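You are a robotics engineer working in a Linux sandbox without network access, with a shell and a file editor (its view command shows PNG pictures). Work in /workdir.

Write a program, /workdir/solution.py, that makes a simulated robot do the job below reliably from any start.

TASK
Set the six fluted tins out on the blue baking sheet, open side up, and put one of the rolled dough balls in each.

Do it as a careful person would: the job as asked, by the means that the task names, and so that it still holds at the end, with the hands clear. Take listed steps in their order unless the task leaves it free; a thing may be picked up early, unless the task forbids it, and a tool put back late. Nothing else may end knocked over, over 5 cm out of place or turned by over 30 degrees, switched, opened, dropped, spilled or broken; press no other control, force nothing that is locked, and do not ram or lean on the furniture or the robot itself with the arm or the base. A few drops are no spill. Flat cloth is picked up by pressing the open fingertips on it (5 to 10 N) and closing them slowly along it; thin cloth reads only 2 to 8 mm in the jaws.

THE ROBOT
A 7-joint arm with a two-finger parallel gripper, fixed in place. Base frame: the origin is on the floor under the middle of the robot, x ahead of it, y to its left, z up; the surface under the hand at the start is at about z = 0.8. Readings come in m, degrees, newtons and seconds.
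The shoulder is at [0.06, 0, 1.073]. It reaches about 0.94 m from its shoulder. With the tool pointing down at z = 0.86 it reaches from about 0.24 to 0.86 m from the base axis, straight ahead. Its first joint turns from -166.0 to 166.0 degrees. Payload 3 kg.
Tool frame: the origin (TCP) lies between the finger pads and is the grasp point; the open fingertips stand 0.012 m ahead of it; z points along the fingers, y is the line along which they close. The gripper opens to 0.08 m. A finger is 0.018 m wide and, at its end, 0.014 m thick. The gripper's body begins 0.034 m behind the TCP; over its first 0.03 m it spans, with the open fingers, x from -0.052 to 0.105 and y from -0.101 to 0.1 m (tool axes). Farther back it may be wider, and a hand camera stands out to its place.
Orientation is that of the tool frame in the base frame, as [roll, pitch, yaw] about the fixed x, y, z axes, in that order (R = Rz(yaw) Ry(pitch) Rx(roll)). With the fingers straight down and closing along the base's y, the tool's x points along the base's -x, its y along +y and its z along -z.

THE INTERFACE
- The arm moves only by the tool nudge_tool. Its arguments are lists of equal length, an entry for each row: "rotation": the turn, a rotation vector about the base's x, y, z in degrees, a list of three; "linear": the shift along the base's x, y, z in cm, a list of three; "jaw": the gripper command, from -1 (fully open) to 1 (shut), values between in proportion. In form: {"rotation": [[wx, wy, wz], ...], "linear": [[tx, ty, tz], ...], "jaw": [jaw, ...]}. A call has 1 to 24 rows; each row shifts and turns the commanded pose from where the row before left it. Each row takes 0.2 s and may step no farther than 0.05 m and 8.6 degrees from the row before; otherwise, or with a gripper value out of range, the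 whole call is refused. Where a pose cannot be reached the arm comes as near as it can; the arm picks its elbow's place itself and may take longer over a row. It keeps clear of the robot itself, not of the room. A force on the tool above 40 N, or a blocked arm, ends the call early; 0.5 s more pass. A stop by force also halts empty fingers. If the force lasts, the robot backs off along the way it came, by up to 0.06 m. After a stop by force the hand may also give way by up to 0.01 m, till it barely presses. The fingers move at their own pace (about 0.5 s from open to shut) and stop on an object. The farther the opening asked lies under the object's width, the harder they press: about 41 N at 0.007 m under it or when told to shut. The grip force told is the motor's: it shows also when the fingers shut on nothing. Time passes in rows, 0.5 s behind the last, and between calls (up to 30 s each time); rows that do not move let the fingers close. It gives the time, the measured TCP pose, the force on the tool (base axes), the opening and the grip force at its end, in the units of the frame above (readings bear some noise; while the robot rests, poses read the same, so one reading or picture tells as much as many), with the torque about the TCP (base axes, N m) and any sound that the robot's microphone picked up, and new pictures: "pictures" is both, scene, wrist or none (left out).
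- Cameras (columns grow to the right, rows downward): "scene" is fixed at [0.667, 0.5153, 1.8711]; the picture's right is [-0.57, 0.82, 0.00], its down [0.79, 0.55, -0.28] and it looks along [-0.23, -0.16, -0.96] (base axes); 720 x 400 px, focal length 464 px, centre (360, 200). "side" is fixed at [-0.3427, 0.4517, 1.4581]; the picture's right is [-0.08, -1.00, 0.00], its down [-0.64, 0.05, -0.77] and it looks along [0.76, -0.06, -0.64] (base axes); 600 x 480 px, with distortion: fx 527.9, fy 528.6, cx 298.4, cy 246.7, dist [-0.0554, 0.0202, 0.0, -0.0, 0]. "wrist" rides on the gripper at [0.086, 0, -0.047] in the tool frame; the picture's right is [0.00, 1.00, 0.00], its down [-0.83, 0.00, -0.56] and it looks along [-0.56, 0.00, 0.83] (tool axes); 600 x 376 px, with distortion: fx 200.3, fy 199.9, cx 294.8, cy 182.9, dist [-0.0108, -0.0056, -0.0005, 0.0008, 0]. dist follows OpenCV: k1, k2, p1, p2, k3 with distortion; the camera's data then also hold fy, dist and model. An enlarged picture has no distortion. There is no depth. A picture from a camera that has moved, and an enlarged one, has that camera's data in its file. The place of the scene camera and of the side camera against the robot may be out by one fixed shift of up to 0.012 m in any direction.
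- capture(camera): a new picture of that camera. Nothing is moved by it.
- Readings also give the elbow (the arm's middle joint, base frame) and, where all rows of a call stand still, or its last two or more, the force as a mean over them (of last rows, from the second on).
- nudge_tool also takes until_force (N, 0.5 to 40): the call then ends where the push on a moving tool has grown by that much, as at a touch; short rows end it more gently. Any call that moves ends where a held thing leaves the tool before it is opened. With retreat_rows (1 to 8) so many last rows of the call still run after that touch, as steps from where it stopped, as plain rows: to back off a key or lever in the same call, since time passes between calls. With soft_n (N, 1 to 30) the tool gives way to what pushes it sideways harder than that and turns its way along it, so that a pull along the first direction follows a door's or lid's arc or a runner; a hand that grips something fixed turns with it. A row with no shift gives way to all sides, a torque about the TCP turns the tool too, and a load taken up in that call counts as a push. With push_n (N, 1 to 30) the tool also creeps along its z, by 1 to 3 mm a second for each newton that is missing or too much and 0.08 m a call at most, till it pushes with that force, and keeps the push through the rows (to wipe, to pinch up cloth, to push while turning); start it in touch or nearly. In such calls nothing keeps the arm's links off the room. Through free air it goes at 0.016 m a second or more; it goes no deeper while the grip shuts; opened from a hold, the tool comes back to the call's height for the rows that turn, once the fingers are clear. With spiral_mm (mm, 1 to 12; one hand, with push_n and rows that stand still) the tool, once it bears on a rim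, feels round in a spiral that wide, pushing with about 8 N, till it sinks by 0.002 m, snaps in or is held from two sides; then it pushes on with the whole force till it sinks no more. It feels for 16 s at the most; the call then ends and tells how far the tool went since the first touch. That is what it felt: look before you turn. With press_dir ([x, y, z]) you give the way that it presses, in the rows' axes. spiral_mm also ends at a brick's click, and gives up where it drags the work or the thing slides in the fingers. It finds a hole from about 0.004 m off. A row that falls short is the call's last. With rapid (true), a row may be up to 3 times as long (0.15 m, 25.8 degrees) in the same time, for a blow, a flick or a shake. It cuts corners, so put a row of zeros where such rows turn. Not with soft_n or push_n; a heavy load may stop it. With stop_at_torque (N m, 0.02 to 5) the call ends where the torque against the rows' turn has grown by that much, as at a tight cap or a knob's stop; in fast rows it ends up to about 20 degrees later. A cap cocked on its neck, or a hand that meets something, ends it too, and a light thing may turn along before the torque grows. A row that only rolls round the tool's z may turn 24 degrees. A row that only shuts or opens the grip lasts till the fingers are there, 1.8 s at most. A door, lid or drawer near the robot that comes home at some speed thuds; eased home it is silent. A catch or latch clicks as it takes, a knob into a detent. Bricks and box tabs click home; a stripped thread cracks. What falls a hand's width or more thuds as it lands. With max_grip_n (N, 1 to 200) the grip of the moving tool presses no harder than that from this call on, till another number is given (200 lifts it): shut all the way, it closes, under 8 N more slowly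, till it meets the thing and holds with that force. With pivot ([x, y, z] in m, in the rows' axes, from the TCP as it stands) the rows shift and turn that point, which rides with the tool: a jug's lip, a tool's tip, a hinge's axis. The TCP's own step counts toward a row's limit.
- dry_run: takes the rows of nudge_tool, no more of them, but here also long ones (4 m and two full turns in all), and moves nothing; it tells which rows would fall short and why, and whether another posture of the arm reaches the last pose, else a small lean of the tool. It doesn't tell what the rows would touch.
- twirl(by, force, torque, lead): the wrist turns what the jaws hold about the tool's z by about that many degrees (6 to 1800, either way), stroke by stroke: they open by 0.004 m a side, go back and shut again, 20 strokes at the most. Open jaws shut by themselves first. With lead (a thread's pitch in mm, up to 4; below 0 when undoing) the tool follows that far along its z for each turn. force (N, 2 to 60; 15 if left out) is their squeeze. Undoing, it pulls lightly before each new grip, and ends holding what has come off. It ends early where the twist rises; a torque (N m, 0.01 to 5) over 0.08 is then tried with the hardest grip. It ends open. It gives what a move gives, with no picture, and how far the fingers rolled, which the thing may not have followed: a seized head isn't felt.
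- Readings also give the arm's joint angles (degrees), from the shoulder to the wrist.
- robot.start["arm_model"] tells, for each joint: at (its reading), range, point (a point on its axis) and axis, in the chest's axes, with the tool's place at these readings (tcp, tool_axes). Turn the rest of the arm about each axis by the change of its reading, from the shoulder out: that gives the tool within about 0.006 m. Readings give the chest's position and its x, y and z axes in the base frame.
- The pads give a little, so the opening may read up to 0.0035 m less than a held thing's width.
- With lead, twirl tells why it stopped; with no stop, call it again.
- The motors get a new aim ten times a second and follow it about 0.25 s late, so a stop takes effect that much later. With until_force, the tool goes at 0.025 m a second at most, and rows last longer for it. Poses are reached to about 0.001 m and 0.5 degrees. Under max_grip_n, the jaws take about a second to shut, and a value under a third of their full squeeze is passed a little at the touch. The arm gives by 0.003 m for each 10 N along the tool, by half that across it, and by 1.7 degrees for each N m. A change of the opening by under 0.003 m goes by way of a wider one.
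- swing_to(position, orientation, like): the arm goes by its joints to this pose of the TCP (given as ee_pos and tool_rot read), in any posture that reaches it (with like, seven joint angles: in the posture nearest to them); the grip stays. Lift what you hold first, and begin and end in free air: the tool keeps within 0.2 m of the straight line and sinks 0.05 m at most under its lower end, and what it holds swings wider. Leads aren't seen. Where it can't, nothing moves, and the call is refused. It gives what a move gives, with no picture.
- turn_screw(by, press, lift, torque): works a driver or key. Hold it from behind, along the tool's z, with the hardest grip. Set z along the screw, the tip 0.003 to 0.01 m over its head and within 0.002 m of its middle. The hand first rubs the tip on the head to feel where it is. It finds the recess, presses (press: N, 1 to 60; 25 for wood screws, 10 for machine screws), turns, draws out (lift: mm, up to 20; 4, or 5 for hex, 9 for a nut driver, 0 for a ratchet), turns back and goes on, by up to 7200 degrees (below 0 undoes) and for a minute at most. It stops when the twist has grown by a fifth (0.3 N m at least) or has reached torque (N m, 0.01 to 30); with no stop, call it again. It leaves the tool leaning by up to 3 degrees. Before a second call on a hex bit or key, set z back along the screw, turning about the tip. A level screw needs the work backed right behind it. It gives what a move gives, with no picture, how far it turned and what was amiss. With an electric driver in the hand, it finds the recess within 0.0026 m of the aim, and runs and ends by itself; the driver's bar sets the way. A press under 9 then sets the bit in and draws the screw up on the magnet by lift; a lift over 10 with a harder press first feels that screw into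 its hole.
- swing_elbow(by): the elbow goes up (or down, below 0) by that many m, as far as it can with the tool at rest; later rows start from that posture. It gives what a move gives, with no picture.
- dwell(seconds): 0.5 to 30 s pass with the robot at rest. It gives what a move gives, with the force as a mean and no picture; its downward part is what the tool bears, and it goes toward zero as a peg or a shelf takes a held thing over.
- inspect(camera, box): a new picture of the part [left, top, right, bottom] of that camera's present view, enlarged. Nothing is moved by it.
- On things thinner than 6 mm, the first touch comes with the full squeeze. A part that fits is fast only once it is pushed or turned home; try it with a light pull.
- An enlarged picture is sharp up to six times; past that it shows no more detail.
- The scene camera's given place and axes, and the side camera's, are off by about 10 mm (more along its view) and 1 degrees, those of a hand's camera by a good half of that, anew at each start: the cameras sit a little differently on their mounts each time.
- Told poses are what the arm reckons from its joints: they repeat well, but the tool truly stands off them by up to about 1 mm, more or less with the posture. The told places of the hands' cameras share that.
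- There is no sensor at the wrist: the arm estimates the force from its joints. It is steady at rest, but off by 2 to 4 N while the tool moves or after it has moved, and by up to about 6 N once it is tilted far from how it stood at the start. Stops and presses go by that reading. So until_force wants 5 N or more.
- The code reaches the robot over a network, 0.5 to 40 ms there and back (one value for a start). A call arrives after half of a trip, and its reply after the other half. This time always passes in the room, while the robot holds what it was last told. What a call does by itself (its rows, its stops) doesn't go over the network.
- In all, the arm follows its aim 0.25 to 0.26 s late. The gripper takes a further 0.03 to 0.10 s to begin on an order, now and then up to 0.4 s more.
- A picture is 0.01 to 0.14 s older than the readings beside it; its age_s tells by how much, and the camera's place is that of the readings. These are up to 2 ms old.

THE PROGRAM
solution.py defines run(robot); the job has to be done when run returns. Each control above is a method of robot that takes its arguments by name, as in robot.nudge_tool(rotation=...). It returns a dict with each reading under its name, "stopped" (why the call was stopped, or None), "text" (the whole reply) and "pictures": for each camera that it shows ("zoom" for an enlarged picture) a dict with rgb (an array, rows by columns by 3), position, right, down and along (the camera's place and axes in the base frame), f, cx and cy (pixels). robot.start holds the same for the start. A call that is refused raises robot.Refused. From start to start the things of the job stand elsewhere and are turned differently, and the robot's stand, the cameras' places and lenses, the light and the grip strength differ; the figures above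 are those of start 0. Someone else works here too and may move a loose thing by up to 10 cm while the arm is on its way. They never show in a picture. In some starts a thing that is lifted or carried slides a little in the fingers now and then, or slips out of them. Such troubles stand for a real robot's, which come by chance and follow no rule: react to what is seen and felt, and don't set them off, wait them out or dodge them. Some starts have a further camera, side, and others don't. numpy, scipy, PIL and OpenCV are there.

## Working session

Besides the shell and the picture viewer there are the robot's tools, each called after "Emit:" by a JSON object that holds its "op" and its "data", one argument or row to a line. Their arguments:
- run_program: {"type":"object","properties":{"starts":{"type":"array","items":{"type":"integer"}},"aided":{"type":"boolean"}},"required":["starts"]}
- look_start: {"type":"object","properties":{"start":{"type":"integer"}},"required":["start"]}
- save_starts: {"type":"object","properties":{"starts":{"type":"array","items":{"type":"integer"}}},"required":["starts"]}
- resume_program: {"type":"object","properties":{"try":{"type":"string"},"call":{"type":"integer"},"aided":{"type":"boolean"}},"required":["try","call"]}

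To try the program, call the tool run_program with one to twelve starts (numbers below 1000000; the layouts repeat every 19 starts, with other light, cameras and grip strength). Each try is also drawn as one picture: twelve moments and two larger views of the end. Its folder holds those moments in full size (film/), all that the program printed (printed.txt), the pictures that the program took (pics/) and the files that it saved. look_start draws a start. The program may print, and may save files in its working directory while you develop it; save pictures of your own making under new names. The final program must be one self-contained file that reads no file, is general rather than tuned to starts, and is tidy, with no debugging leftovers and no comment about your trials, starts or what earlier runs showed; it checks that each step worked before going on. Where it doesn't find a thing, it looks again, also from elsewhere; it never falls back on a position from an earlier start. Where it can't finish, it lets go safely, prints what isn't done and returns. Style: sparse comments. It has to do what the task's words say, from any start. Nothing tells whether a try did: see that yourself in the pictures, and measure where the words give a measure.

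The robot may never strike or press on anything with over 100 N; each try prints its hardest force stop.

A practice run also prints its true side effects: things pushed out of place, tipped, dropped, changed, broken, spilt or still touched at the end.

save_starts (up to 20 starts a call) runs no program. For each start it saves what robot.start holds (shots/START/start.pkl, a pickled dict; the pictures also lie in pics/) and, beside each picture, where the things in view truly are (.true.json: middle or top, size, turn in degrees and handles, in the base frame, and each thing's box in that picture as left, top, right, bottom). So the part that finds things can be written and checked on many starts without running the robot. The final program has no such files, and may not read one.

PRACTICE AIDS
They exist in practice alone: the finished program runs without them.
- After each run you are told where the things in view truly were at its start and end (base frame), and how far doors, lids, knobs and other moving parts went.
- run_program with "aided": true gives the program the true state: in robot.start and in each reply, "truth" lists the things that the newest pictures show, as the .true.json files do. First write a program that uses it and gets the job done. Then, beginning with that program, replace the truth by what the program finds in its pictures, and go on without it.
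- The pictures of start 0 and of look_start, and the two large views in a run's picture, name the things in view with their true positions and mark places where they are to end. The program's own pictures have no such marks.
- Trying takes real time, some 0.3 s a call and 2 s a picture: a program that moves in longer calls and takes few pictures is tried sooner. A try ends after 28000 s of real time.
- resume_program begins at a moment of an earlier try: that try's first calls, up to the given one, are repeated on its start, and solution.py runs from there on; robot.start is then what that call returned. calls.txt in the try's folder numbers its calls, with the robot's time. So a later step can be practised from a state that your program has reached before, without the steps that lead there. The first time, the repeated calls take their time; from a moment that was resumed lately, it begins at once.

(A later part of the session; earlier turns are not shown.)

Emit:
{"op": "run_program", "data": {
  "starts": [200,201,202,203,204,205,206,207,208,209,210,211]
}}

```text
start 200: the program ran to its end; ended at 310 s after 168 calls; force stops 0; side effects: none; picture: runs/021_start200/film.png
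truly, at the start (base frame, m): blue baking sheet middle [0.714, 0.172, 0.804], turned -43.0 degrees; fluted tin middle [0.532, 0.412, 0.82], turned -45.0 degrees; fluted tin middle [0.653, 0.313, 0.817], turned -40.0 degrees; fluted tin middle [0.594, 0.474, 0.82], turned -45.0 degrees; fluted tin middle [0.473, 0.343, 0.812], turned -67.0 degrees; fluted tin middle [0.645, 0.575, 0.82], turned 22.0 degrees; fluted tin middle [0.704, 0.446, 0.82], turned 179.0 degrees; dough ball middle [0.354, 0.659, 0.818]; dough ball middle [0.358, 0.592, 0.819]; dough ball middle [0.434, 0.552, 0.82]; dough ball middle [0.493, 0.501, 0.82]; dough ball middle [0.246, 0.711, 0.819]; dough ball middle [0.29, 0.631, 0.82]; dough ball middle [0.378, 0.51, 0.817]; dough ball middle [0.174, 0.705, 0.819]; dough ball middle [0.211, 0.628, 0.82]
truly, at the end (base frame, m): blue baking sheet middle [0.714, 0.172, 0.804], turned -43.0 degrees; fluted tin middle [0.61, 0.131, 0.816], turned -42.0 degrees; fluted tin middle [0.681, 0.064, 0.816], turned -50.0 degrees; fluted tin middle [0.82, 0.216, 0.816], turned -45.0 degrees; fluted tin middle [0.748, 0.28, 0.816], turned 25.0 degrees; fluted tin middle [0.68, 0.205, 0.816], turned -114.0 degrees; fluted tin middle [0.749, 0.14, 0.816], turned -179.0 degrees; dough ball middle [0.68, 0.205, 0.828]; dough ball middle [0.609, 0.13, 0.828]; dough ball middle [0.681, 0.064, 0.832]; dough ball middle [0.821, 0.215, 0.833]; dough ball middle [0.246, 0.711, 0.819]; dough ball middle [0.29, 0.631, 0.82]; dough ball middle [0.749, 0.139, 0.826]; dough ball middle [0.174, 0.705, 0.819]; dough ball middle [0.211, 0.628, 0.82]

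start 201: the program ran to its end; ended at 292 s after 159 calls; force stops 0; side effects: none; picture: runs/021_start201/film.png
truly, at the start (base frame, m): blue baking sheet middle [0.61, -0.29, 0.804], turned -90.0 degrees; fluted tin middle [0.522, 0.091, 0.812], turned 80.0 degrees; fluted tin middle [0.671, -0.043, 0.82], turned 75.0 degrees; fluted tin middle [0.755, 0.015, 0.82], turned -90.0 degrees; fluted tin middle [0.755, -0.079, 0.82], turned -90.0 degrees; fluted tin middle [0.843, 0.063, 0.818], turned -12.0 degrees; fluted tin middle [0.843, -0.079, 0.82], turned -90.0 degrees; dough ball middle [0.716, 0.315, 0.818]; dough ball middle [0.672, 0.265, 0.819]; dough ball middle [0.697, 0.183, 0.82]; dough ball middle [0.703, 0.105, 0.82]; dough ball middle [0.677, 0.429, 0.819]; dough ball middle [0.651, 0.341, 0.82]; dough ball middle [0.628, 0.193, 0.817]; dough ball middle [0.622, 0.476, 0.819]; dough ball middle [0.593, 0.394, 0.82]
truly, at the end (base frame, m): blue baking sheet middle [0.61, -0.29, 0.804], turned -90.0 degrees; fluted tin middle [0.507, -0.241, 0.816], turned 105.0 degrees; fluted tin middle [0.507, -0.336, 0.816], turned 77.0 degrees; fluted tin middle [0.61, -0.241, 0.816], turned -90.0 degrees; fluted tin middle [0.608, -0.336, 0.816], turned -120.0 degrees; fluted tin middle [0.706, -0.246, 0.816], turned -18.0 degrees; fluted tin middle [0.71, -0.335, 0.816], turned -161.0 degrees; dough ball middle [0.609, -0.24, 0.827]; dough ball middle [0.507, -0.241, 0.828]; dough ball middle [0.508, -0.336, 0.832]; dough ball middle [0.71, -0.336, 0.833]; dough ball middle [0.677, 0.429, 0.819]; dough ball middle [0.651, 0.341, 0.82]; dough ball middle [0.609, -0.337, 0.826]; dough ball middle [0.622, 0.476, 0.819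]; dough ball middle [0.593, 0.394, 0.82]

start 202: the program ran to its end; ended at 300 s after 162 calls; force stops 0; side effects: none; picture: runs/021_start202/film.png
truly, at the start (base frame, m): blue baking sheet middle [0.51, -0.39, 0.804], turned -90.0 degrees; fluted tin middle [0.687, 0.035, 0.812], turned 15.0 degrees; fluted tin middle [0.539, -0.077, 0.82], turned -179.0 degrees; fluted tin middle [0.566, -0.247, 0.812], turned -25.0 degrees; fluted tin middle [0.655, -0.179, 0.82], turned -90.0 degrees; fluted tin middle [0.743, -0.085, 0.82], turned -90.0 degrees; fluted tin middle [0.762, -0.183, 0.82], turned 28.0 degrees; dough ball middle [0.616, 0.215, 0.818]; dough ball middle [0.572, 0.165, 0.819]; dough ball middle [0.597, 0.083, 0.82]; dough ball middle [0.603, 0.005, 0.82]; dough ball middle [0.577, 0.329, 0.819]; dough ball middle [0.551, 0.241, 0.82]; dough ball middle [0.528, 0.093, 0.817]; dough ball middle [0.522, 0.376, 0.819]; dough ball middle [0.493, 0.294, 0.82]
truly, at the end (base frame, m): blue baking sheet middle [0.51, -0.39, 0.804], turned -90.0 degrees; fluted tin middle [0.611, -0.343, 0.816], turned 15.0 degrees; fluted tin middle [0.408, -0.341, 0.816], turned 131.0 degrees; fluted tin middle [0.51, -0.438, 0.816], turned -43.0 degrees; fluted tin middle [0.408, -0.437, 0.816], turned -90.0 degrees; fluted tin middle [0.51, -0.342, 0.816], turned -91.0 degrees; fluted tin middle [0.613, -0.437, 0.816], turned 3.0 degrees; dough ball middle [0.407, -0.341, 0.827]; dough ball middle [0.611, -0.343, 0.829]; dough ball middle [0.408, -0.437, 0.833]; dough ball middle [0.613, -0.437, 0.832]; dough ball middle [0.577, 0.329, 0.819]; dough ball middle [0.551, 0.241, 0.82]; dough ball middle [0.511, -0.438, 0.826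]; dough ball middle [0.522, 0.376, 0.819]; dough ball middle [0.493, 0.294, 0.82]

start 203: the program ran to its end; ended at 320 s after 167 calls; force stops 0; side effects: none; picture: runs/021_start203/film.png
truly, at the start (base frame, m): blue baking sheet middle [0.742, 0.203, 0.804], turned -42.0 degrees; fluted tin middle [0.567, 0.63, 0.812], turned 35.0 degrees; fluted tin middle [0.595, 0.395, 0.82], turned 70.0 degrees; fluted tin middle [0.629, 0.509, 0.82], turned -45.0 degrees; fluted tin middle [0.696, 0.443, 0.82], turned -45.0 degrees; fluted tin middle [0.691, 0.555, 0.82], turned -134.0 degrees; fluted tin middle [0.758, 0.505, 0.82], turned -45.0 degrees; dough ball middle [0.39, 0.694, 0.818]; dough ball middle [0.393, 0.627, 0.819]; dough ball middle [0.469, 0.587, 0.82]; dough ball middle [0.529, 0.536, 0.82]; dough ball middle [0.281, 0.747, 0.819]; dough ball middle [0.325, 0.666, 0.82]; dough ball middle [0.413, 0.545, 0.817]; dough ball middle [0.209, 0.741, 0.819]; dough ball middle [0.247, 0.663, 0.82]
truly, at the end (base frame, m): blue baking sheet middle [0.742, 0.203, 0.804], turned -42.0 degrees; fluted tin middle [0.709, 0.234, 0.816], turned -1.0 degrees; fluted tin middle [0.709, 0.096, 0.816], turned 72.0 degrees; fluted tin middle [0.638, 0.16, 0.816], turned -46.0 degrees; fluted tin middle [0.778, 0.171, 0.816], turned -72.0 degrees; fluted tin middle [0.848, 0.244, 0.816], turned -157.0 degrees; fluted tin middle [0.778, 0.309, 0.816], turned -122.0 degrees; dough ball middle [0.708, 0.234, 0.828]; dough ball middle [0.778, 0.309, 0.828]; dough ball middle [0.849, 0.245, 0.832]; dough ball middle [0.709, 0.096, 0.832]; dough ball middle [0.281, 0.747, 0.819]; dough ball middle [0.325, 0.666, 0.82]; dough ball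 middle [0.778, 0.171, 0.827]; dough ball middle [0.209, 0.741, 0.819]; dough ball middle [0.247, 0.663, 0.82]

start 204: the program ran to its end; ended at 292 s after 155 calls; force stops 0; side effects: none; picture: runs/021_start204/film.png
truly, at the start (base frame, m): blue baking sheet middle [0.701, 0.163, 0.804], turned -47.0 degrees; fluted tin middle [0.527, 0.431, 0.82], turned -49.0 degrees; fluted tin middle [0.589, 0.36, 0.82], turned -49.0 degrees; fluted tin middle [0.704, 0.365, 0.812], turned -43.0 degrees; fluted tin middle [0.5, 0.29, 0.812], turned -57.0 degrees; fluted tin middle [0.66, 0.547, 0.82], turned -49.0 degrees; fluted tin middle [0.634, 0.446, 0.82], turned -111.0 degrees; dough ball middle [0.355, 0.658, 0.818]; dough ball middle [0.358, 0.592, 0.819]; dough ball middle [0.434, 0.551, 0.82]; dough ball middle [0.493, 0.5, 0.82]; dough ball middle [0.246, 0.711, 0.819]; dough ball middle [0.29, 0.63, 0.82]; dough ball middle [0.378, 0.51, 0.817]; dough ball middle [0.174, 0.705, 0.819]; dough ball middle [0.212, 0.628, 0.82]
truly, at the end (base frame, m): blue baking sheet middle [0.701, 0.163, 0.804], turned -47.0 degrees; fluted tin middle [0.809, 0.199, 0.816], turned -77.0 degrees; fluted tin middle [0.661, 0.061, 0.816], turned -43.0 degrees; fluted tin middle [0.594, 0.13, 0.816], turned -59.0 degrees; fluted tin middle [0.742, 0.269, 0.816], turned -4.0 degrees; fluted tin middle [0.669, 0.199, 0.816], turned -134.0 degrees; fluted tin middle [0.736, 0.129, 0.816], turned -113.0 degrees; dough ball middle [0.66, 0.061, 0.827]; dough ball middle [0.594, 0.13, 0.83]; dough ball middle [0.736, 0.129, 0.832]; dough ball middle [0.81, 0.199, 0.832]; dough ball middle [0.246, 0.711, 0.819]; dough ball middle [0.29, 0.63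, 0.82]; dough ball middle [0.743, 0.269, 0.827]; dough ball middle [0.174, 0.705, 0.819]; dough ball middle [0.212, 0.628, 0.82]

start 205: the program ran to its end; ended at 312 s after 171 calls; force stops 0; side effects: none; picture: runs/021_start205/film.png
truly, at the start (base frame, m): blue baking sheet middle [0.543, 0.076, 0.804], turned -44.0 degrees; fluted tin middle [0.219, 0.274, 0.812], turned 37.0 degrees; fluted tin middle [0.453, 0.244, 0.82], turned -133.0 degrees; fluted tin middle [0.409, 0.517, 0.812], turned 170.0 degrees; fluted tin middle [0.519, 0.337, 0.82], turned -45.0 degrees; fluted tin middle [0.524, 0.494, 0.82], turned 43.0 degrees; fluted tin middle [0.595, 0.417, 0.82], turned 95.0 degrees; dough ball middle [0.213, 0.588, 0.818]; dough ball middle [0.217, 0.521, 0.819]; dough ball middle [0.293, 0.481, 0.82]; dough ball middle [0.352, 0.43, 0.82]; dough ball middle [0.104, 0.64, 0.819]; dough ball middle [0.149, 0.56, 0.82]; dough ball middle [0.236, 0.439, 0.817]; dough ball middle [0.032, 0.635, 0.819]; dough ball middle [0.07, 0.557, 0.82]
truly, at the end (base frame, m): blue baking sheet middle [0.543, 0.076, 0.804], turned -44.0 degrees; fluted tin middle [0.43, 0.032, 0.816], turned 42.0 degrees; fluted tin middle [0.506, -0.032, 0.816], turned 153.0 degrees; fluted tin middle [0.579, 0.184, 0.816], turned 146.0 degrees; fluted tin middle [0.576, 0.043, 0.816], turned -47.0 degrees; fluted tin middle [0.506, 0.103, 0.816], turned 46.0 degrees; fluted tin middle [0.645, 0.116, 0.816], turned 93.0 degrees; dough ball middle [0.505, 0.103, 0.827]; dough ball middle [0.429, 0.031, 0.83]; dough ball middle [0.646, 0.116, 0.832]; dough ball middle [0.506, -0.033, 0.833]; dough ball middle [0.104, 0.64, 0.819]; dough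 ball middle [0.149, 0.56, 0.82]; dough ball middle [0.577, 0.043, 0.826]; dough ball middle [0.032, 0.635, 0.819]; dough ball middle [0.07, 0.557, 0.82]

start 206: the program ran to its end; ended at 287 s after 159 calls; force stops 0; side effects: none; picture: runs/021_start206/film.png
truly, at the start (base frame, m): blue baking sheet middle [0.51, -0.39, 0.804], turned -90.0 degrees; fluted tin middle [0.651, -0.101, 0.82], turned -21.0 degrees; fluted tin middle [0.54, -0.239, 0.816], turned 95.0 degrees; fluted tin middle [0.71, 0.012, 0.812], turned -115.0 degrees; fluted tin middle [0.647, -0.235, 0.817], turned 91.0 degrees; fluted tin middle [0.743, -0.085, 0.82], turned -90.0 degrees; fluted tin middle [0.743, -0.179, 0.82], turned -90.0 degrees; dough ball middle [0.616, 0.215, 0.818]; dough ball middle [0.572, 0.165, 0.819]; dough ball middle [0.597, 0.083, 0.82]; dough ball middle [0.603, 0.005, 0.82]; dough ball middle [0.577, 0.329, 0.819]; dough ball middle [0.551, 0.241, 0.82]; dough ball middle [0.528, 0.093, 0.817]; dough ball middle [0.522, 0.376, 0.819]; dough ball middle [0.493, 0.294, 0.82]
truly, at the end (base frame, m): blue baking sheet middle [0.51, -0.39, 0.804], turned -90.0 degrees; fluted tin middle [0.511, -0.436, 0.816], turned -5.0 degrees; fluted tin middle [0.41, -0.342, 0.816], turned 93.0 degrees; fluted tin middle [0.512, -0.341, 0.816], turned -118.0 degrees; fluted tin middle [0.612, -0.436, 0.816], turned 96.0 degrees; fluted tin middle [0.613, -0.341, 0.816], turned -86.0 degrees; fluted tin middle [0.411, -0.436, 0.816], turned -92.0 degrees; dough ball middle [0.512, -0.34, 0.828]; dough ball middle [0.612, -0.341, 0.83]; dough ball middle [0.411, -0.437, 0.832]; dough ball middle [0.612, -0.437, 0.832]; dough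 ball middle [0.577, 0.329, 0.819]; dough ball middle [0.551, 0.241, 0.82]; dough ball middle [0.511, -0.437, 0.827]; dough ball middle [0.522, 0.376, 0.819]; dough ball middle [0.493, 0.294, 0.82]

start 207: the program ran to its end; ended at 302 s after 161 calls; force stops 0; side effects: none; picture: runs/021_start207/film.png
truly, at the start (base frame, m): blue baking sheet middle [0.52, 0.193, 0.804], turned -44.0 degrees; fluted tin middle [0.237, 0.475, 0.812], turned -74.0 degrees; fluted tin middle [0.417, 0.377, 0.82], turned -45.0 degrees; fluted tin middle [0.39, 0.568, 0.816], turned -152.0 degrees; fluted tin middle [0.46, 0.46, 0.82], turned -89.0 degrees; fluted tin middle [0.47, 0.633, 0.818], turned -9.0 degrees; fluted tin middle [0.568, 0.536, 0.818], turned 32.0 degrees; dough ball middle [0.178, 0.694, 0.818]; dough ball middle [0.181, 0.627, 0.819]; dough ball middle [0.258, 0.587, 0.82]; dough ball middle [0.317, 0.536, 0.82]; dough ball middle [0.069, 0.746, 0.819]; dough ball middle [0.113, 0.666, 0.82]; dough ball middle [0.201, 0.545, 0.817]; dough ball middle [-0.003, 0.741, 0.819]; dough ball middle [0.035, 0.663, 0.82]
truly, at the end (base frame, m): blue baking sheet middle [0.52, 0.193, 0.804], turned -44.0 degrees; fluted tin middle [0.413, 0.154, 0.816], turned -51.0 degrees; fluted tin middle [0.482, 0.089, 0.816], turned -114.0 degrees; fluted tin middle [0.622, 0.229, 0.816], turned -174.0 degrees; fluted tin middle [0.553, 0.16, 0.816], turned -90.0 degrees; fluted tin middle [0.552, 0.3, 0.816], turned -102.0 degrees; fluted tin middle [0.489, 0.225, 0.816], turned 175.0 degrees; dough ball middle [0.488, 0.226, 0.829]; dough ball middle [0.552, 0.3, 0.829]; dough ball middle [0.482, 0.089, 0.831]; dough ball middle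 [0.623, 0.228, 0.832]; dough ball middle [0.069, 0.746, 0.819]; dough ball middle [0.113, 0.666, 0.82]; dough ball middle [0.554, 0.161, 0.827]; dough ball middle [-0.003, 0.741, 0.819]; dough ball middle [0.035, 0.663, 0.82]

start 208: the program ran to its end; ended at 290 s after 156 calls; force stops 0; side effects: none; picture: runs/021_start208/film.png
truly, at the start (base frame, m): blue baking sheet middle [0.62, 0.08, 0.804], turned -44.0 degrees; fluted tin middle [0.417, 0.331, 0.818], turned -160.0 degrees; fluted tin middle [0.519, 0.285, 0.82], turned -47.0 degrees; fluted tin middle [0.482, 0.474, 0.812], turned -116.0 degrees; fluted tin middle [0.583, 0.346, 0.82], turned -47.0 degrees; fluted tin middle [0.584, 0.526, 0.82], turned 71.0 degrees; fluted tin middle [0.64, 0.429, 0.82], turned 142.0 degrees; dough ball middle [0.284, 0.588, 0.818]; dough ball middle [0.287, 0.521, 0.819]; dough ball middle [0.363, 0.481, 0.82]; dough ball middle [0.423, 0.43, 0.82]; dough ball middle [0.175, 0.64, 0.819]; dough ball middle [0.219, 0.56, 0.82]; dough ball middle [0.307, 0.439, 0.817]; dough ball middle [0.103, 0.635, 0.819]; dough ball middle [0.141, 0.557, 0.82]
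truly, at the end (base frame, m): blue baking sheet middle [0.62, 0.08, 0.804], turned -44.0 degrees; fluted tin middle [0.588, 0.121, 0.816], turned -172.0 degrees; fluted tin middle [0.584, -0.025, 0.816], turned -107.0 degrees; fluted tin middle [0.656, 0.188, 0.816], turned -117.0 degrees; fluted tin middle [0.655, 0.048, 0.816], turned -57.0 degrees; fluted tin middle [0.725, 0.121, 0.816], turned 71.0 degrees; fluted tin middle [0.515, 0.043, 0.816], turned 145.0 degrees; dough ball middle [0.587, 0.122, 0.829]; dough ball middle [0.656, 0.188, 0.828]; dough ball middle [0.726, 0.121, 0.831]; dough ball middle [0.584, -0.025, 0.832]; dough ball middle [0.175, 0.64, 0.819]; dough ball middle [0.219, 0.56, 0.82]; dough ball middle [0.656, 0.048, 0.827]; dough ball middle [0.103, 0.635, 0.819]; dough ball middle [0.141, 0.557, 0.82]

start 209: the program ran to its end; ended at 288 s after 158 calls; force stops 0; side effects: none; picture: runs/021_start209/film.png
truly, at the start (base frame, m): blue baking sheet middle [0.672, 0.191, 0.804], turned -45.0 degrees; fluted tin middle [0.544, 0.628, 0.812], turned -129.0 degrees; fluted tin middle [0.604, 0.336, 0.816], turned 158.0 degrees; fluted tin middle [0.509, 0.422, 0.82], turned 163.0 degrees; fluted tin middle [0.625, 0.443, 0.82], turned -45.0 degrees; fluted tin middle [0.621, 0.572, 0.82], turned -45.0 degrees; fluted tin middle [0.698, 0.506, 0.82], turned 134.0 degrees; dough ball middle [0.319, 0.694, 0.818]; dough ball middle [0.323, 0.627, 0.819]; dough ball middle [0.399, 0.587, 0.82]; dough ball middle [0.458, 0.536, 0.82]; dough ball middle [0.21, 0.747, 0.819]; dough ball middle [0.255, 0.666, 0.82]; dough ball middle [0.342, 0.545, 0.817]; dough ball middle [0.138, 0.741, 0.819]; dough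 ball middle [0.176, 0.663, 0.82]
truly, at the end (base frame, m): blue baking sheet middle [0.672, 0.191, 0.804], turned -45.0 degrees; fluted tin middle [0.71, 0.298, 0.816], turned -127.0 degrees; fluted tin middle [0.633, 0.089, 0.816], turned 135.0 degrees; fluted tin middle [0.566, 0.154, 0.816], turned 172.0 degrees; fluted tin middle [0.706, 0.157, 0.816], turned -58.0 degrees; fluted tin middle [0.636, 0.229, 0.816], turned -117.0 degrees; fluted tin middle [0.777, 0.228, 0.816], turned 79.0 degrees; dough ball middle [0.565, 0.155, 0.828]; dough ball middle [0.709, 0.298, 0.83]; dough ball middle [0.633, 0.089, 0.831]; dough ball middle [0.777, 0.228, 0.833]; dough ball middle [0.21, 0.747, 0.819]; dough ball middle [0.255, 0.666, 0.82]; dough ball middle [0.706, 0.157, 0.827]; dough ball middle [0.138, 0.741, 0.819]; dough ball middle [0.176, 0.663, 0.82]

start 210: the program ran to its end; ended at 298 s after 158 calls; force stops 0; side effects: none; picture: runs/021_start210/film.png
truly, at the start (base frame, m): blue baking sheet middle [0.636, 0.085, 0.804], turned -45.0 degrees; fluted tin middle [0.415, 0.296, 0.812], turned -87.0 degrees; fluted tin middle [0.573, 0.277, 0.82], turned -74.0 degrees; fluted tin middle [0.519, 0.394, 0.82], turned 68.0 degrees; fluted tin middle [0.612, 0.362, 0.82], turned -46.0 degrees; fluted tin middle [0.609, 0.49, 0.82], turned -46.0 degrees; fluted tin middle [0.675, 0.423, 0.82], turned -46.0 degrees; dough ball middle [0.284, 0.588, 0.818]; dough ball middle [0.287, 0.521, 0.819]; dough ball middle [0.363, 0.481, 0.82]; dough ball middle [0.423, 0.43, 0.82]; dough ball middle [0.175, 0.64, 0.819]; dough ball middle [0.219, 0.56, 0.82]; dough ball middle [0.307, 0.439, 0.817]; dough ball middle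 [0.103, 0.635, 0.819]; dough ball middle [0.141, 0.557, 0.82]
truly, at the end (base frame, m): blue baking sheet middle [0.636, 0.085, 0.804], turned -45.0 degrees; fluted tin middle [0.673, 0.19, 0.816], turned -110.0 degrees; fluted tin middle [0.598, -0.02, 0.816], turned -119.0 degrees; fluted tin middle [0.533, 0.049, 0.816], turned 69.0 degrees; fluted tin middle [0.669, 0.052, 0.816], turned -74.0 degrees; fluted tin middle [0.603, 0.119, 0.816], turned -49.0 degrees; fluted tin middle [0.742, 0.123, 0.816], turned -45.0 degrees; dough ball middle [0.532, 0.049, 0.829]; dough ball middle [0.673, 0.19, 0.83]; dough ball middle [0.599, -0.02, 0.834]; dough ball middle [0.742, 0.122, 0.832]; dough ball middle [0.175, 0.64, 0.819]; dough ball middle [0.219, 0.56, 0.82]; dough ball middle [0.669, 0.052, 0.826]; dough ball middle [0.103, 0.635, 0.819]; dough ball middle [0.141, 0.557, 0.82]

start 211: the program ran to its end; ended at 311 s after 165 calls; force stops 0; side effects: none; picture: runs/021_start211/film.png
truly, at the start (base frame, m): blue baking sheet middle [0.091, -0.699, 0.804], turned -137.0 degrees; fluted tin middle [0.361, -0.525, 0.82], turned -136.0 degrees; fluted tin middle [0.238, -0.653, 0.816], turned 136.0 degrees; fluted tin middle [0.302, -0.584, 0.82], turned 50.0 degrees; fluted tin middle [0.224, -0.502, 0.812], turned 132.0 degrees; fluted tin middle [0.492, -0.647, 0.82], turned -69.0 degrees; fluted tin middle [0.414, -0.717, 0.82], turned -136.0 degrees; dough ball middle [0.588, -0.355, 0.818]; dough ball middle [0.521, -0.358, 0.819]; dough ball middle [0.481, -0.434, 0.82]; dough ball middle [0.43, -0.493, 0.82]; dough ball middle [0.64, -0.246, 0.819]; dough ball middle [0.56, -0.29, 0.82]; dough ball middle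 [0.439, -0.378, 0.817]; dough ball middle [0.635, -0.174, 0.819]; dough ball middle [0.557, -0.212, 0.82]
truly, at the end (base frame, m): blue baking sheet middle [0.091, -0.699, 0.804], turned -137.0 degrees; fluted tin middle [0.057, -0.592, 0.816], turned -136.0 degrees; fluted tin middle [-0.017, -0.658, 0.816], turned 123.0 degrees; fluted tin middle [0.058, -0.734, 0.816], turned 51.0 degrees; fluted tin middle [0.2, -0.739, 0.816], turned 129.0 degrees; fluted tin middle [0.126, -0.666, 0.816], turned -67.0 degrees; fluted tin middle [0.129, -0.806, 0.816], turned -143.0 degrees; dough ball middle [0.126, -0.665, 0.828]; dough ball middle [0.2, -0.739, 0.829]; dough ball middle [-0.018, -0.658, 0.834]; dough ball middle [0.129, -0.806, 0.832]; dough ball middle [0.64, -0.246, 0.819]; dough ball middle [0.56, -0.29, 0.82]; dough ball middle [0.058, -0.734, 0.827]; dough ball middle [0.635, -0.174, 0.819]; dough ball middle [0.557, -0.212, 0.82]
```

```bash
cd /workdir; md5sum solution.py; ls runs | grep 021; ls runs/021_start200; ls runs/021_start200/pics | tail -8; cat mont.py; head -30 runs/021_start200/calls.txt
```

```text
efe238abe0d7dc41a0a8e95afdb0491a  solution.py
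021_start200
021_start201
021_start202
021_start203
021_start204
021_start205
021_start206
021_start207
021_start208
021_start209
021_start210
021_start211
calls.txt
film
film.png
pics
printed.txt
solution.py
184_wrist.json
184_wrist.png
190_wrist.json
190_wrist.png
196_wrist.json
196_wrist.png
199_wrist.json
199_wrist.png
import cv2, numpy as np, sys
def mont(ims, cols, labels=None):
    h=max(i.shape[0] for i in ims); w=max(i.shape[1] for i in ims)
    rows=(len(ims)+cols-1)//cols
    M=np.zeros((rows*h,cols*w,3),np.uint8)
    for k,i in enumerate(ims):
        r,c=divmod(k,cols)
        i=i.copy()
        if labels: cv2.putText(i,str(labels[k]),(4,16),0,0.55,(0,255,255),2)
        M[r*h:r*h+i.shape[0],c*w:c*w+i.shape[1]]=i
    return M
1 3.2 s nudge_tool
2 6.1 s nudge_tool
3 6.9 s swing_elbow
4 8.6 s nudge_tool
5 11.7 s nudge_tool
6 15.1 s nudge_tool
7 15.9 s swing_elbow
8 18.4 s nudge_tool
9 21.7 s nudge_tool
10 37.5 s nudge_tool
11 38.7 s nudge_tool
12 40.8 s nudge_tool
13 42.9 s nudge_tool
14 43.8 s nudge_tool
15 45.9 s nudge_tool
16 47.5 s nudge_tool
17 48.5 s nudge_tool
18 51.2 s swing_elbow
19 52.6 s nudge_tool
20 53.7 s nudge_tool
21 55.9 s nudge_tool
22 57.6 s nudge_tool
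23 58.5 s nudge_tool
24 60.3 s nudge_tool
25 61.0 s nudge_tool
26 62.8 s nudge_tool
27 63.7 s nudge_tool
28 65.0 s nudge_tool
29 67.1 s swing_elbow
30 69.8 s nudge_tool
```

```bash
cd /workdir; cat solution.py | sed -n 600,1151p
```

```text
    things = [t for t in things if t.kind == kind]
    if len(things) < 2:
        return things
    groups = fclusterdata([t.centre[:2] for t in things], 0.125 if kind == "ball" else 0.3, "distance")
    return [t for t, group in zip(things, groups) if group == np.bincount(groups).argmax()]


def shows_dough(view, thing):
    return view.share("ball", rings(thing.centre + 0.006 * UP, [0.005, 0.012])) > 0.7


def middle(things):
    return np.mean([t.centre for t in things], 0)


class Job:
    def __init__(self, robot):
        self.arm = Arm(robot)
        self.things = []
        self.sheet = self.relief = None
        self.grey, self.mount = None, np.zeros(6)
        self.supply = []
        self.balls_taken = 0
        self.failures = []
        self.held = self.grasp = None

    def of_kind(self, kind):
        return [t for t in self.things if t.kind == kind]

    # ---- finding things

    def overview(self):
        """Rough places from the fixed camera, with the arm moved aside where it hides them."""
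        start = self.arm.pose
        pictures = [self.arm.picture("scene")]
        for swing in (35, -35, 70, -70, None):
            views = [View(p, grey_point(pictures)) for p in pictures]
            sheet = Sheet.find(views)
            things = merge([t for view in views for t in sightings(view)])
            tins = batch([t for t in things if sheet and apart(t.centre, sheet.centre) < 0.6], "tin")
            balls = batch(things, "ball")
            if len(tins) >= (5 if len(pictures) == 1 else 3) and len(balls) >= TINS:
                break
            if swing is None:
                if not (tins and balls):
                    raise Stuck("the sheet, the tins and the dough balls were not all found")
                break
            way = np.clip(azimuth(start.position) + swing, -80, 80)
            self.arm.move(Pose(at_height(SHOULDER + 0.42 * heading(way), TABLE + 0.32), way), pictures="scene")
            pictures.append(self.arm.picture("scene"))
        return pictures, sheet, tins, balls

    def survey(self):
        scene_pictures, sheet, tins, balls = self.overview()
        tins_at = middle(tins)
        balls_at = middle(sorted(balls, key=lambda b: apart(b.centre, tins_at))[:10])
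        stops = [(sheet.centre, 0, -15, 0.34), (sheet.centre, -90, -5, 0.30), (tins_at, -90, -15, 0.30),
                 ((tins_at + balls_at) / 2, 0, 0, 0.28), (balls_at, 90, -15, 0.30),
                 ((2 * tins_at + balls_at) / 3, 180, -20, 0.28), ((2 * tins_at + sheet.centre) / 3, 90, -10, 0.27)]
        pictures = []
        for number, stop in enumerate(stops):
            self.arm.keep_elbow_up()
            self.arm.move(viewpoint(*stop), pictures="both" if number == 4 else "wrist")
            pictures.append(self.arm.picture("wrist"))
            if number == 4:
                scene_pictures.append(self.arm.picture("scene"))
        self.grey = grey_point(pictures)
        views = [View(p, self.grey, 0) for p in pictures]
        seen = [sightings(view) for view in views]
        repeated = [t for t in merge(sum(seen, [])) if len(t.outlines) > 1]
        self.mount = calibrate(views, batch(repeated, "tin") + batch(repeated, "ball"), 0.004, 0.007, refit=True)
        for view, found in zip(views, seen):
            for thing in found:
                thing.fit()
            self.take_in(view, found)
        self.sheet = Sheet.find(views)
        if self.sheet is None:
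            raise Stuck("the hand camera does not show the baking sheet")
        shift = self.sheet.centre - sheet.centre
        for thing in tins + balls:
            if len(batch(self.things, thing.kind)) < TINS and not self.nearest(thing.kind, thing.centre + shift, 0.04):
                views.append(self.look_at(thing.centre + shift))
        self.supply = batch(self.things, "ball")
        if not (self.supply and self.of_kind("tin")):
            raise Stuck("the hand camera does not show the tins and the dough balls")
        self.things = batch(self.things, "tin") + self.supply
        self.relief = Relief(views + self.aligned(scene_pictures, shift), self.things)
        self.things = [t for t in self.things if self.relief.inset_at(t.centre) > 0.01]

    def aligned(self, pictures, shift):
        """The fixed camera's views, brought into line with what the hand camera has found."""
        grey = grey_point(pictures)
        views = [View(p, grey) for p in pictures]
        pairs = [(self.nearest(t.kind, t.centre + shift, 0.03), t) for view in views for t in sightings(view)]
        things = [replace(known, outlines=t.outlines) for known, t in pairs if known]
        calibrate(views, things, 0.015, 0.025, refit=False)
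        return views if len(things) >= 8 else []

    def nearest(self, kind, point, within):
        near = [t for t in self.of_kind(kind) if apart(t.centre, point) < within]
        return min(near, key=lambda t: apart(t.centre, point), default=None)

    def take_in(self, view, found):
        """Brings the known things up to date with a view and with what was found in it."""
        for thing in list(self.things):
            if view.slant(thing.centre) > 55:
                continue
            if view.share("ground", rings(thing.centre, [0.005, 0.012])) > 0.7:
                self.things.remove(thing)
            elif thing.kind == "tin" and self.relief and view.slant(thing.centre) < 42 and shows_dough(view, thing):
                thing.filled = True
        for new in found:
            tin = self.nearest("tin", new.centre, 0.04)
            if new.kind == "ball" and tin and tin.filled:
                continue
            known = self.nearest(new.kind, new.centre, 0.035)
            if known is None:
                if self.relief is None or self.relief.is_free(new.centre):
                    self.things.append(new)
                continue
            agrees = np.median(np.abs(known.misfit(*new.outlines[0]))) < 1.3 * view.scatter(known.centre)
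            if not agrees:
                known.outlines = []
                known.unpack(new.pack())
            known.outlines = known.outlines[-5:] + new.outlines
            known.filled = new.filled
            known.fit()

    def wrist_view(self):
        return View(self.arm.picture("wrist"), self.grey, 0 if self.held else self.arm.reading["width"], self.mount)

    def observe(self):
        view = self.wrist_view()
        self.take_in(view, sightings(view, dented=self.lost))
        return view

    def look_at(self, point, height=0.25, turn=None, tilt=-12):
        if turn is None:
            turn = np.clip(self.arm.pose.yaw - azimuth(point), -90, 180) if apart(point, SHOULDER) < 0.72 else 150
        self.travel(viewpoint(point, turn, tilt, height))
        return self.observe()

    def measure_sheet(self):
        """Looks down on the whole sheet and finds anew where it lies and what is on it."""
        for turn in (-70, 70, 0):
            view = self.look_at(self.sheet.centre, 0.36, turn)
            sheet = Sheet.find([view])
            if sheet and np.abs(sheet.half - self.sheet.half).max() < 0.012:
                self.sheet = sheet
                break
            if sheet:
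                self.sheet = replace(self.sheet, centre=sheet.centre)
        self.things = [t for t in self.things if not t.filled or shows_dough(view, t)]
        for tin in find_round(view, "tin", 0.001, -view.score["sheet"], 35):
            if shows_dough(view, tin) and abs(tin.centre[2] - NOMINAL_Z["tin"]) < 0.012:
                self.things = [t for t in self.things if apart(t.centre, tin.centre) > 0.03]
                self.things.append(replace(tin, filled=True, normal=UP))

    def look_round(self, place):
        """Looks at a place from two more sides, to learn how much room there really is beside it."""
        self.failures.append(place)
        for turn in ((-90, 90), (0, 180))[self.setbacks(place) % 2]:
            self.relief.refine([self.look_at(place, 0.2, turn, -25)], self.things)

    def search(self, places, done):
        for place in places:
            if done():
                break
            self.look_at(place)

    # ---- planning

    def clearance(self, points, skip=None):
        room = self.relief.read(self.relief.field, points)
        low, high = points.reshape(-1, 3).min(0) - 0.06, points.reshape(-1, 3).max(0) + 0.06
        for thing in self.things:
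            if thing is not skip and (thing.centre > low).all() and (thing.centre < high).all():
                room = np.minimum(room, thing.distance(points))
        return room.min(-1)

    def best_pose(self, point, tilts, opening, skip, cost):
        """The cheapest pose at the point that the arm reaches and that leaves room round the hand.

        The hand stays higher where a fingertip would meet the board or the sheet's rim. Gives (cost, pose).
        """
        poses = [Pose(point, yaw, tilt) for tilt in tilts for yaw in yaws_at(point)]
        poses = [p for p in poses if max(p.stretch, hover(p).stretch) < MAX_STRETCH]
        if not poses:
            return np.inf, None
        tips = np.array([p.place(fingers(opening)) for p in poses])
        body = np.array([p.place(BODY) for p in poses])
        rise = shortfall(tips[..., 2], self.relief.read(self.relief.floor, tips) + 0.002).max(1)
        tip_room = self.clearance(tips + rise[:, None, None] * UP, skip)
        body_room = np.minimum(self.clearance(body + rise[:, None, None] * UP, skip),
                               body[..., 2].min(1) + rise - TABLE - 0.009)
        costs = (np.array([cost(p) + (shortfall(0.69, p.stretch) / 0.015) ** 2 for p in poses]) + (rise / 0.003) ** 2
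                 + (shortfall(tip_room, 0.009) / 0.004) ** 2 + (shortfall(body_room, 0.02) / 0.008) ** 2)
        # Heights err on the tall side, so after setbacks a guarded try with less room is allowed.
        costs[(tip_room < -0.002) | (body_room < 0.002 - 0.003 * min(self.setbacks(point), 3))] = np.inf
        best = costs.argmin()
        return (costs[best], poses[best].at(point[2] + rise[best])) if np.isfinite(costs[best]) else (np.inf, None)

    def tin_grasp(self, tin, yaw):
        def cost(pose):
            roll = np.degrees(np.arcsin(tin.normal @ heading(pose.yaw + 90)))
            return ((roll / 6) ** 2 + (pose.tilt / 25) ** 2 + (self.askew(tin, pose) / 20) ** 2
                    + abs(pose.yaw - yaw) / 120)
        tilts = np.arange(-35, 26, 5.0)
        deep = self.best_pose(tin.centre - TIN_GRIP_DEPTH * UP, tilts, TIN_OPENING, tin, cost)
        if deep[0] < 5:
            return deep
        shallow = self.best_pose(tin.centre + 0.002 * UP, tilts, TIN_OPENING, tin, lambda p: cost(p) + 2)
        return min(deep, shallow, key=lambda plan: plan[0])

    @staticmethod
    def askew(tin, pose):
        """The tool's tilt at which the tin, grasped in this pose, would be level."""
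        return pose.tilt + np.degrees(np.arctan2(tin.normal @ heading(pose.yaw), tin.normal[2]))

    def tin_drop(self, slot, level_tilt, yaw):
        tilts = np.unique(np.clip(level_tilt + np.array([0, -8, 8, -16, 16]), -30, 20))
        return self.best_pose(slot, tilts, TIN_OPENING, None,
                              lambda p: ((p.tilt - level_tilt) / 6) ** 2 + abs(p.yaw - yaw) / 400)

    def ball_grasp(self, ball, yaw, weight=1 / 120):
        """A ball that is dented from an earlier grip is taken across its length, which rounds it again."""
        dented = ball not in self.supply
        tilts = (0, -10, -20, 10, 20) if dented else (0, -10, -20)
        return self.best_pose(at_height(ball.centre, TABLE + 0.016), tilts, self.ball_opening(ball), ball,
                              lambda p: (p.tilt / 6) ** 2 + abs(p.yaw - yaw) * weight
                              + dented * (ball.radius - ball.width(p.yaw) / 2) / 0.002)

    @staticmethod
    def ball_opening(ball):
        return min(max(ball.width(yaw) for yaw in range(0, 180, 30)) + BALL_PLAY, 0.08)

    def ball_drop(self, tin, tilt, yaw):
        return self.best_pose(at_height(tin.centre, NOMINAL_Z["tin"] + FINGERTIP + 0.003), (0, -10, -20), 0.07, tin,
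                              lambda p: ((p.tilt - tilt / 2) / 10) ** 2 + abs(p.yaw - yaw) / 400)

    def detour(self, start, end):
        """The bend that keeps a carried thing over bare ground, in case it slips."""
        bends = [(bow, wave) for bow in np.linspace(-0.16, 0.16, 17) for wave in np.linspace(-0.08, 0.08, 9)]
        ways = np.array([[p.position for p in [start] + curve(start, end, *bend, step=0.02)] for bend in bends])
        below = at_height(ways, TABLE + 0.02)
        room = np.minimum(self.clearance(below[:, :, None]), self.relief.read(self.relief.inset, below) - 0.05)
        risk = 1 + 8 * np.minimum(shortfall(room, 0.05) / 0.04, 1) ** 2
        costs = (np.linalg.norm(np.diff(ways, axis=1), axis=-1) * risk[:, 1:]).sum(1)
        for k in np.argsort(costs):
            if all(0.35 < p.stretch < 0.69 for p in curve(start, end, *bends[k])[1:-2]):
                return bends[k]
        return 0, 0

    def travel(self, goal):
        """Goes to the pose by the lowest way that is clear, and takes a picture there."""
        self.arm.keep_elbow_up(loaded=bool(self.held))
        here = self.arm.pose
        points, bend = np.vstack([BODY, fingers(0.08)]), (0, 0)
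        if self.held:
            points = np.vstack([points, rings(0.024 * UP, [0, 0.015, 0.03])[::4].reshape(-1, 3)])
            bend = self.detour(here, goal)
        lowest = min(here.position[2], goal.position[2])
        for z in np.arange(lowest, max(lowest, TABLE + 0.2) + 0.011, 0.01):
            start, end = here.at(max(z, here.position[2])), goal.at(max(z, goal.position[2]))
            way = np.array([p.place(points) for p in [start] + curve(start, end, *bend, step=0.015)])
            if z > TABLE + 0.19 or self.relief and self.clearance(way).min() > 0.011:
                break
        goals = [start] * bool(start.position[2] > here.position[2] + 0.002) + curve(start, end, *bend)
        goals += [goal] * bool(end.position[2] > goal.position[2])
        return self.arm.move(*goals, pictures="wrist")

    def setbacks(self, point):
        return sum(apart(place, point) < 0.03 for place in self.failures)

    def has_left(self, thing):
        ground = self.wrist_view().share("ground", rings(thing.centre, [0.01, 0.019]))
        return ground > 0.25 and self.setbacks(thing.centre) < 2

    def descend(self, thing, grasp, guard):
        """Brings the open fingers round the thing: a last look from just above it, then feeling its way."""
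        arm = self.arm
        above = abs(grasp.yaw - arm.pose.yaw) < 12 and apart(grasp.position, arm.pose.position) < 0.015
        if above or self.travel(hover(grasp)):
            near = arm.move(grasp.at(grasp.position[2] + guard), pictures="wrist")
            if near and not self.has_left(thing) and arm.lower(grasp, 7) < 0.005:
                return True
            arm.move(hover(grasp))
        self.look_round(thing.centre)
        return False

    def let_go(self, opening):
        """Opens the fingers, lifts them clear and looks at what lies below."""
        here = self.arm.pose
        self.arm.set_jaws(opening)
        self.held = None
        self.arm.move(here.at(max(here.position[2], hover(here.at(TABLE + 0.032)).position[2])), step=0.025,
                      pictures="wrist")
        self.observe()

    def put_back(self):
        """Lowers what is in the hand to where it was taken from."""
        self.travel(hover(self.grasp))
        self.arm.lower(self.grasp.at(self.grasp.position[2] + 0.002), 5)

    def take_up(self, thing, grasp):
        self.things.remove(thing)
        self.held, self.grasp = thing, grasp

    # ---- tins

    def in_place(self, tin):
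        near_slot = min(apart(tin.centre, slot) for slot in self.sheet.slots()) < 0.022
        return (tin.lean < 15 and self.sheet.margin(tin.centre) > TIN_RADIUS + 0.008
                and (near_slot or tin.filled or self.setbacks(tin.centre) > 1))

    def free_slot(self, source):
        """The free slot farthest from the source, so that nothing is carried over a placed tin."""
        def room(slot):
            return min([apart(slot, t.centre) - t.radius for t in self.things] + [0.045])
        return max(self.sheet.slots(), key=lambda slot: 1000 * room(slot) + apart(slot, source) - self.setbacks(slot))

    def holds_tin(self):
        return 0.04 < self.arm.reading["width"] < 0.068

    def sighted_well(self, tin, view):
        ways = np.array([unit(v.origin - tin.centre) for v, _ in tin.outlines])
        return tin.outlines[-1][0] is view and (ways @ ways.T).min() < np.cos(np.radians(15))

    def move_tin(self, tins):
        source = middle(tins)
        slot = self.free_slot(source)
        _, drop = self.tin_drop(slot - TIN_GRIP_DEPTH * UP, 0, self.arm.pose.yaw)
        if drop is None:
            self.look_round(slot)
            self.measure_sheet()
            return
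        plans = [self.tin_grasp(tin, drop.yaw) + (tin,) for tin in tins]
        _, grasp, tin = min(plans, key=lambda p: p[0] + 10 * self.setbacks(p[2].centre) + 15 * apart(p[2].centre, slot)
                            - 100 * (self.sheet.margin(p[2].centre) > 0))
        if grasp is None:
            self.look_round(tin.centre)
            return
        self.arm.aim_jaws(TIN_OPENING)
        self.travel(hover(grasp))
        view = self.observe()
        if self.sheet.margin(tin.centre) > 0 and self.sheet.has_moved(view) and not self.setbacks(tin.centre):
            self.failures.append(tin.centre)
            self.measure_sheet()
            return
        if tin not in self.things or not self.sighted_well(tin, view) and self.setbacks(tin.centre) < 2:
            self.failures.append(tin.centre)
            self.look_at(tin.centre, 0.22)
            return
        _, grasp = self.tin_grasp(tin, drop.yaw)
        if grasp is None:
            self.look_round(tin.centre)
        elif self.descend(tin, grasp, 0.035):
            self.carry_tin(tin, grasp, source)

    def carry_tin(self, tin, grasp, source):
        arm = self.arm
        arm.set_jaws(0, TIN_GRIP_N)
        self.take_up(tin, grasp)
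        level_tilt, depth = self.askew(tin, grasp), tin.centre[2] - arm.pose.position[2]
        if self.holds_tin():
            arm.move(grasp.at(grasp.position[2] + 0.036), step=0.02)
        drop = self.reach_slot(source, level_tilt, depth)
        if drop:
            arm.move(drop.at(drop.position[2] + 0.018))
            if self.holds_tin():
                arm.lower(drop.at(NOMINAL_Z["tin"] - depth - 0.003), 5)
        elif self.holds_tin():
            self.put_back()
        here = arm.pose.position
        self.let_go(TIN_OPENING)
        if not (drop and self.nearest("tin", here, 0.03)):
            self.failures.append(tin.centre)
            self.search([here, (here + tin.centre) / 2, tin.centre], lambda: len(self.of_kind("tin")) >= TINS)

    def reach_slot(self, source, level_tilt, depth):
        """Carries the tin over a free slot; gives the pose for setting it down there, or None."""
        for _ in range(4):
            slot = self.free_slot(source)
            _, drop = self.tin_drop(slot - depth * UP, level_tilt, self.arm.pose.yaw)
            if drop is None or not self.holds_tin():
                break
            arrived = self.travel(drop.at(drop.position[2] + 0.042))
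            if self.sheet.has_moved(self.observe()):
                self.measure_sheet()
            elif arrived and self.holds_tin() and apart(self.free_slot(source), slot) < 0.01:
                return drop
        return None

    # ---- dough

    def holds_ball(self):
        """Under the light grip, empty fingers take seconds to shut, so this waits till they have stopped."""
        for _ in range(10):
            before = self.arm.reading["width"]
            self.arm.move(self.arm.pose)
            if self.arm.reading["width"] > before - 0.001:
                break
        return self.arm.reading["width"] > 0.012

    @property
    def lost(self):
        """Whether more balls have been taken up than lie in tins."""
        return self.balls_taken > sum(t.filled for t in self.things)

    def strays(self):
        """Balls that left the fingers and lie outside the supply; they are used first."""
        smallest = 0.88 * min(b.radius for b in self.supply)
        return [b for b in self.of_kind("ball") if self.lost and b not in self.supply and b.radius > smallest]

    def ball_cost(self, ball):
        """Near, small balls well inside the table's edge come first."""
        return (12 * apart(ball.centre, self.sheet.centre) - 35 * self.relief.inset_at(ball.centre)
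                + 100 * ball.radius + 8 * self.setbacks(ball.centre))

    def move_ball(self, tins):
        arm = self.arm
        source = middle(self.supply)
        tin = max(tins, key=lambda t: apart(t.centre, source) - self.setbacks(t.centre))
        _, drop = self.ball_drop(tin, 0, arm.pose.yaw)
        if drop is None:
            self.look_round(tin.centre)
            return
        strays = [b for b in self.strays() if self.setbacks(b.centre) < 4]
        balls = strays or sorted([b for b in self.supply if b in self.things], key=self.ball_cost)[:7]
        if not balls:
            raise Stuck("no dough ball is left")
        plans = [self.ball_grasp(ball, drop.yaw) + (ball,) for ball in balls]
        _, grasp, ball = min(plans, key=lambda p: p[0] + self.ball_cost(p[2]))
        if grasp is None:
            self.look_round(ball.centre)
            return
        arm.aim_jaws(0.08)
        self.travel(hover(grasp))
        view = self.observe()
        if ball not in self.things or ball.outlines[-1][0] is not view and self.setbacks(ball.centre) < 2:
            self.failures.append(ball.centre)
            self.look_at(ball.centre, 0.22)
            return
        _, checked = self.ball_grasp(ball, grasp.yaw, 1 / 5)
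        if checked is None:
            self.look_round(ball.centre)
            return
        arm.aim_jaws(self.ball_opening(ball))
        if self.descend(ball, checked, 0.042):
            self.carry_ball(ball, checked, tin)

    def carry_ball(self, ball, grasp, tin):
        arm = self.arm
        opening = arm.reading["width"] + 0.004
        short = arm.pose.position[2] - grasp.position[2]
        if short > 0.0025:
            # Fingertips that bear on the board or the sheet would not close.
            arm.move(arm.pose.at(arm.pose.position[2] + short))
        # Dough creeps under any firmer grip, and it does not spring back against a fixed opening.
        arm.set_jaws(0, BALL_GRIP_N)
        arm.wait(0.7)
        self.take_up(ball, grasp)
        self.balls_taken += ball in self.supply
        if not arm.move(hover(grasp), step=0.02):
            arm.move(hover(grasp), step=0.02)
        drop = None
        if self.holds_ball():
            tin, drop = self.reach_tin(tin, grasp.tilt)
            if drop:
                if arm.move(drop.at(drop.position[2] + 0.025)) or self.holds_ball():
                    arm.lower(drop, 5)
            elif self.holds_ball():
                self.put_back()
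        here = arm.pose.position
        self.let_go(opening)
        if not (drop and tin.filled):
            self.failures.append(ball.centre)
            self.search([here, (here + ball.centre) / 2, ball.centre], lambda: not self.lost or self.strays())

    def reach_tin(self, tin, tilt):
        """Carries the ball over this or another empty tin; gives that tin and the pose for letting go, or None."""
        for _ in range(4):
            _, drop = self.ball_drop(tin, tilt, self.arm.pose.yaw)
            if drop is None:
                break
            arrived = self.travel(drop.at(drop.position[2] + 0.05))
            self.observe()
            if not self.holds_ball():
                break
            if tin not in self.things or tin.filled:
                self.measure_sheet()
                if not self.empty_tins():
                    break
                tin = min(self.empty_tins(), key=lambda t: apart(t.centre, self.arm.pose.position))
            elif arrived and apart(tin.centre, drop.position) < 0.015:
                return tin, replace(drop, position=at_height(tin.centre, drop.position[2]))
        return tin, None

    # ---- the whole

    def empty_tins(self):
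        return [t for t in self.of_kind("tin") if self.in_place(t) and not t.filled]

    def finished(self):
        return sum(t.filled and self.in_place(t) for t in self.of_kind("tin")) >= TINS

    def work(self):
        self.survey()
        home = middle(self.of_kind("tin"))
        searches = 0
        for _ in range(45):
            tins = self.of_kind("tin")
            loose = [t for t in tins if not self.in_place(t) and self.setbacks(t.centre) < 5]
            if loose and len(tins) - len(loose) < TINS:
                self.move_tin(loose)
            elif len(tins) < TINS and searches < 2:
                searches += 1
                self.measure_sheet()
                self.search([home, middle(self.supply)] + list(rings(home, [0.2])[::8, 0]),
                            lambda: len(self.of_kind("tin")) >= TINS)
            elif self.empty_tins():
                self.move_ball(self.empty_tins())
            else:
                self.measure_sheet()
                if self.finished() or searches >= 2 and not self.empty_tins():
                    return

    def withdraw(self):
        """Sets down what is still in the hand and lifts the open hand clear."""
        if self.held:
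            self.put_back()
        self.arm.set_jaws(0.08)
        here = self.arm.pose
        self.arm.move(here.at(max(here.position[2], TABLE + 0.2)))

    def report(self):
        tins = [t for t in self.of_kind("tin") if self.sheet and self.in_place(t)]
        filled = sum(t.filled for t in tins)
        if filled < TINS:
            print(f"Not finished: {len(tins)} of {TINS} tins are on the sheet, {filled} of them with a ball.")
        if self.lost:
            print("A dough ball that was taken up does not lie in a tin.")


def run(robot):
    job = Job(robot)
    try:
        job.work()
    except (Stuck, robot.Refused) as reason:
        print(f"Stopped: {reason}")
    job.withdraw()
    job.report()
```

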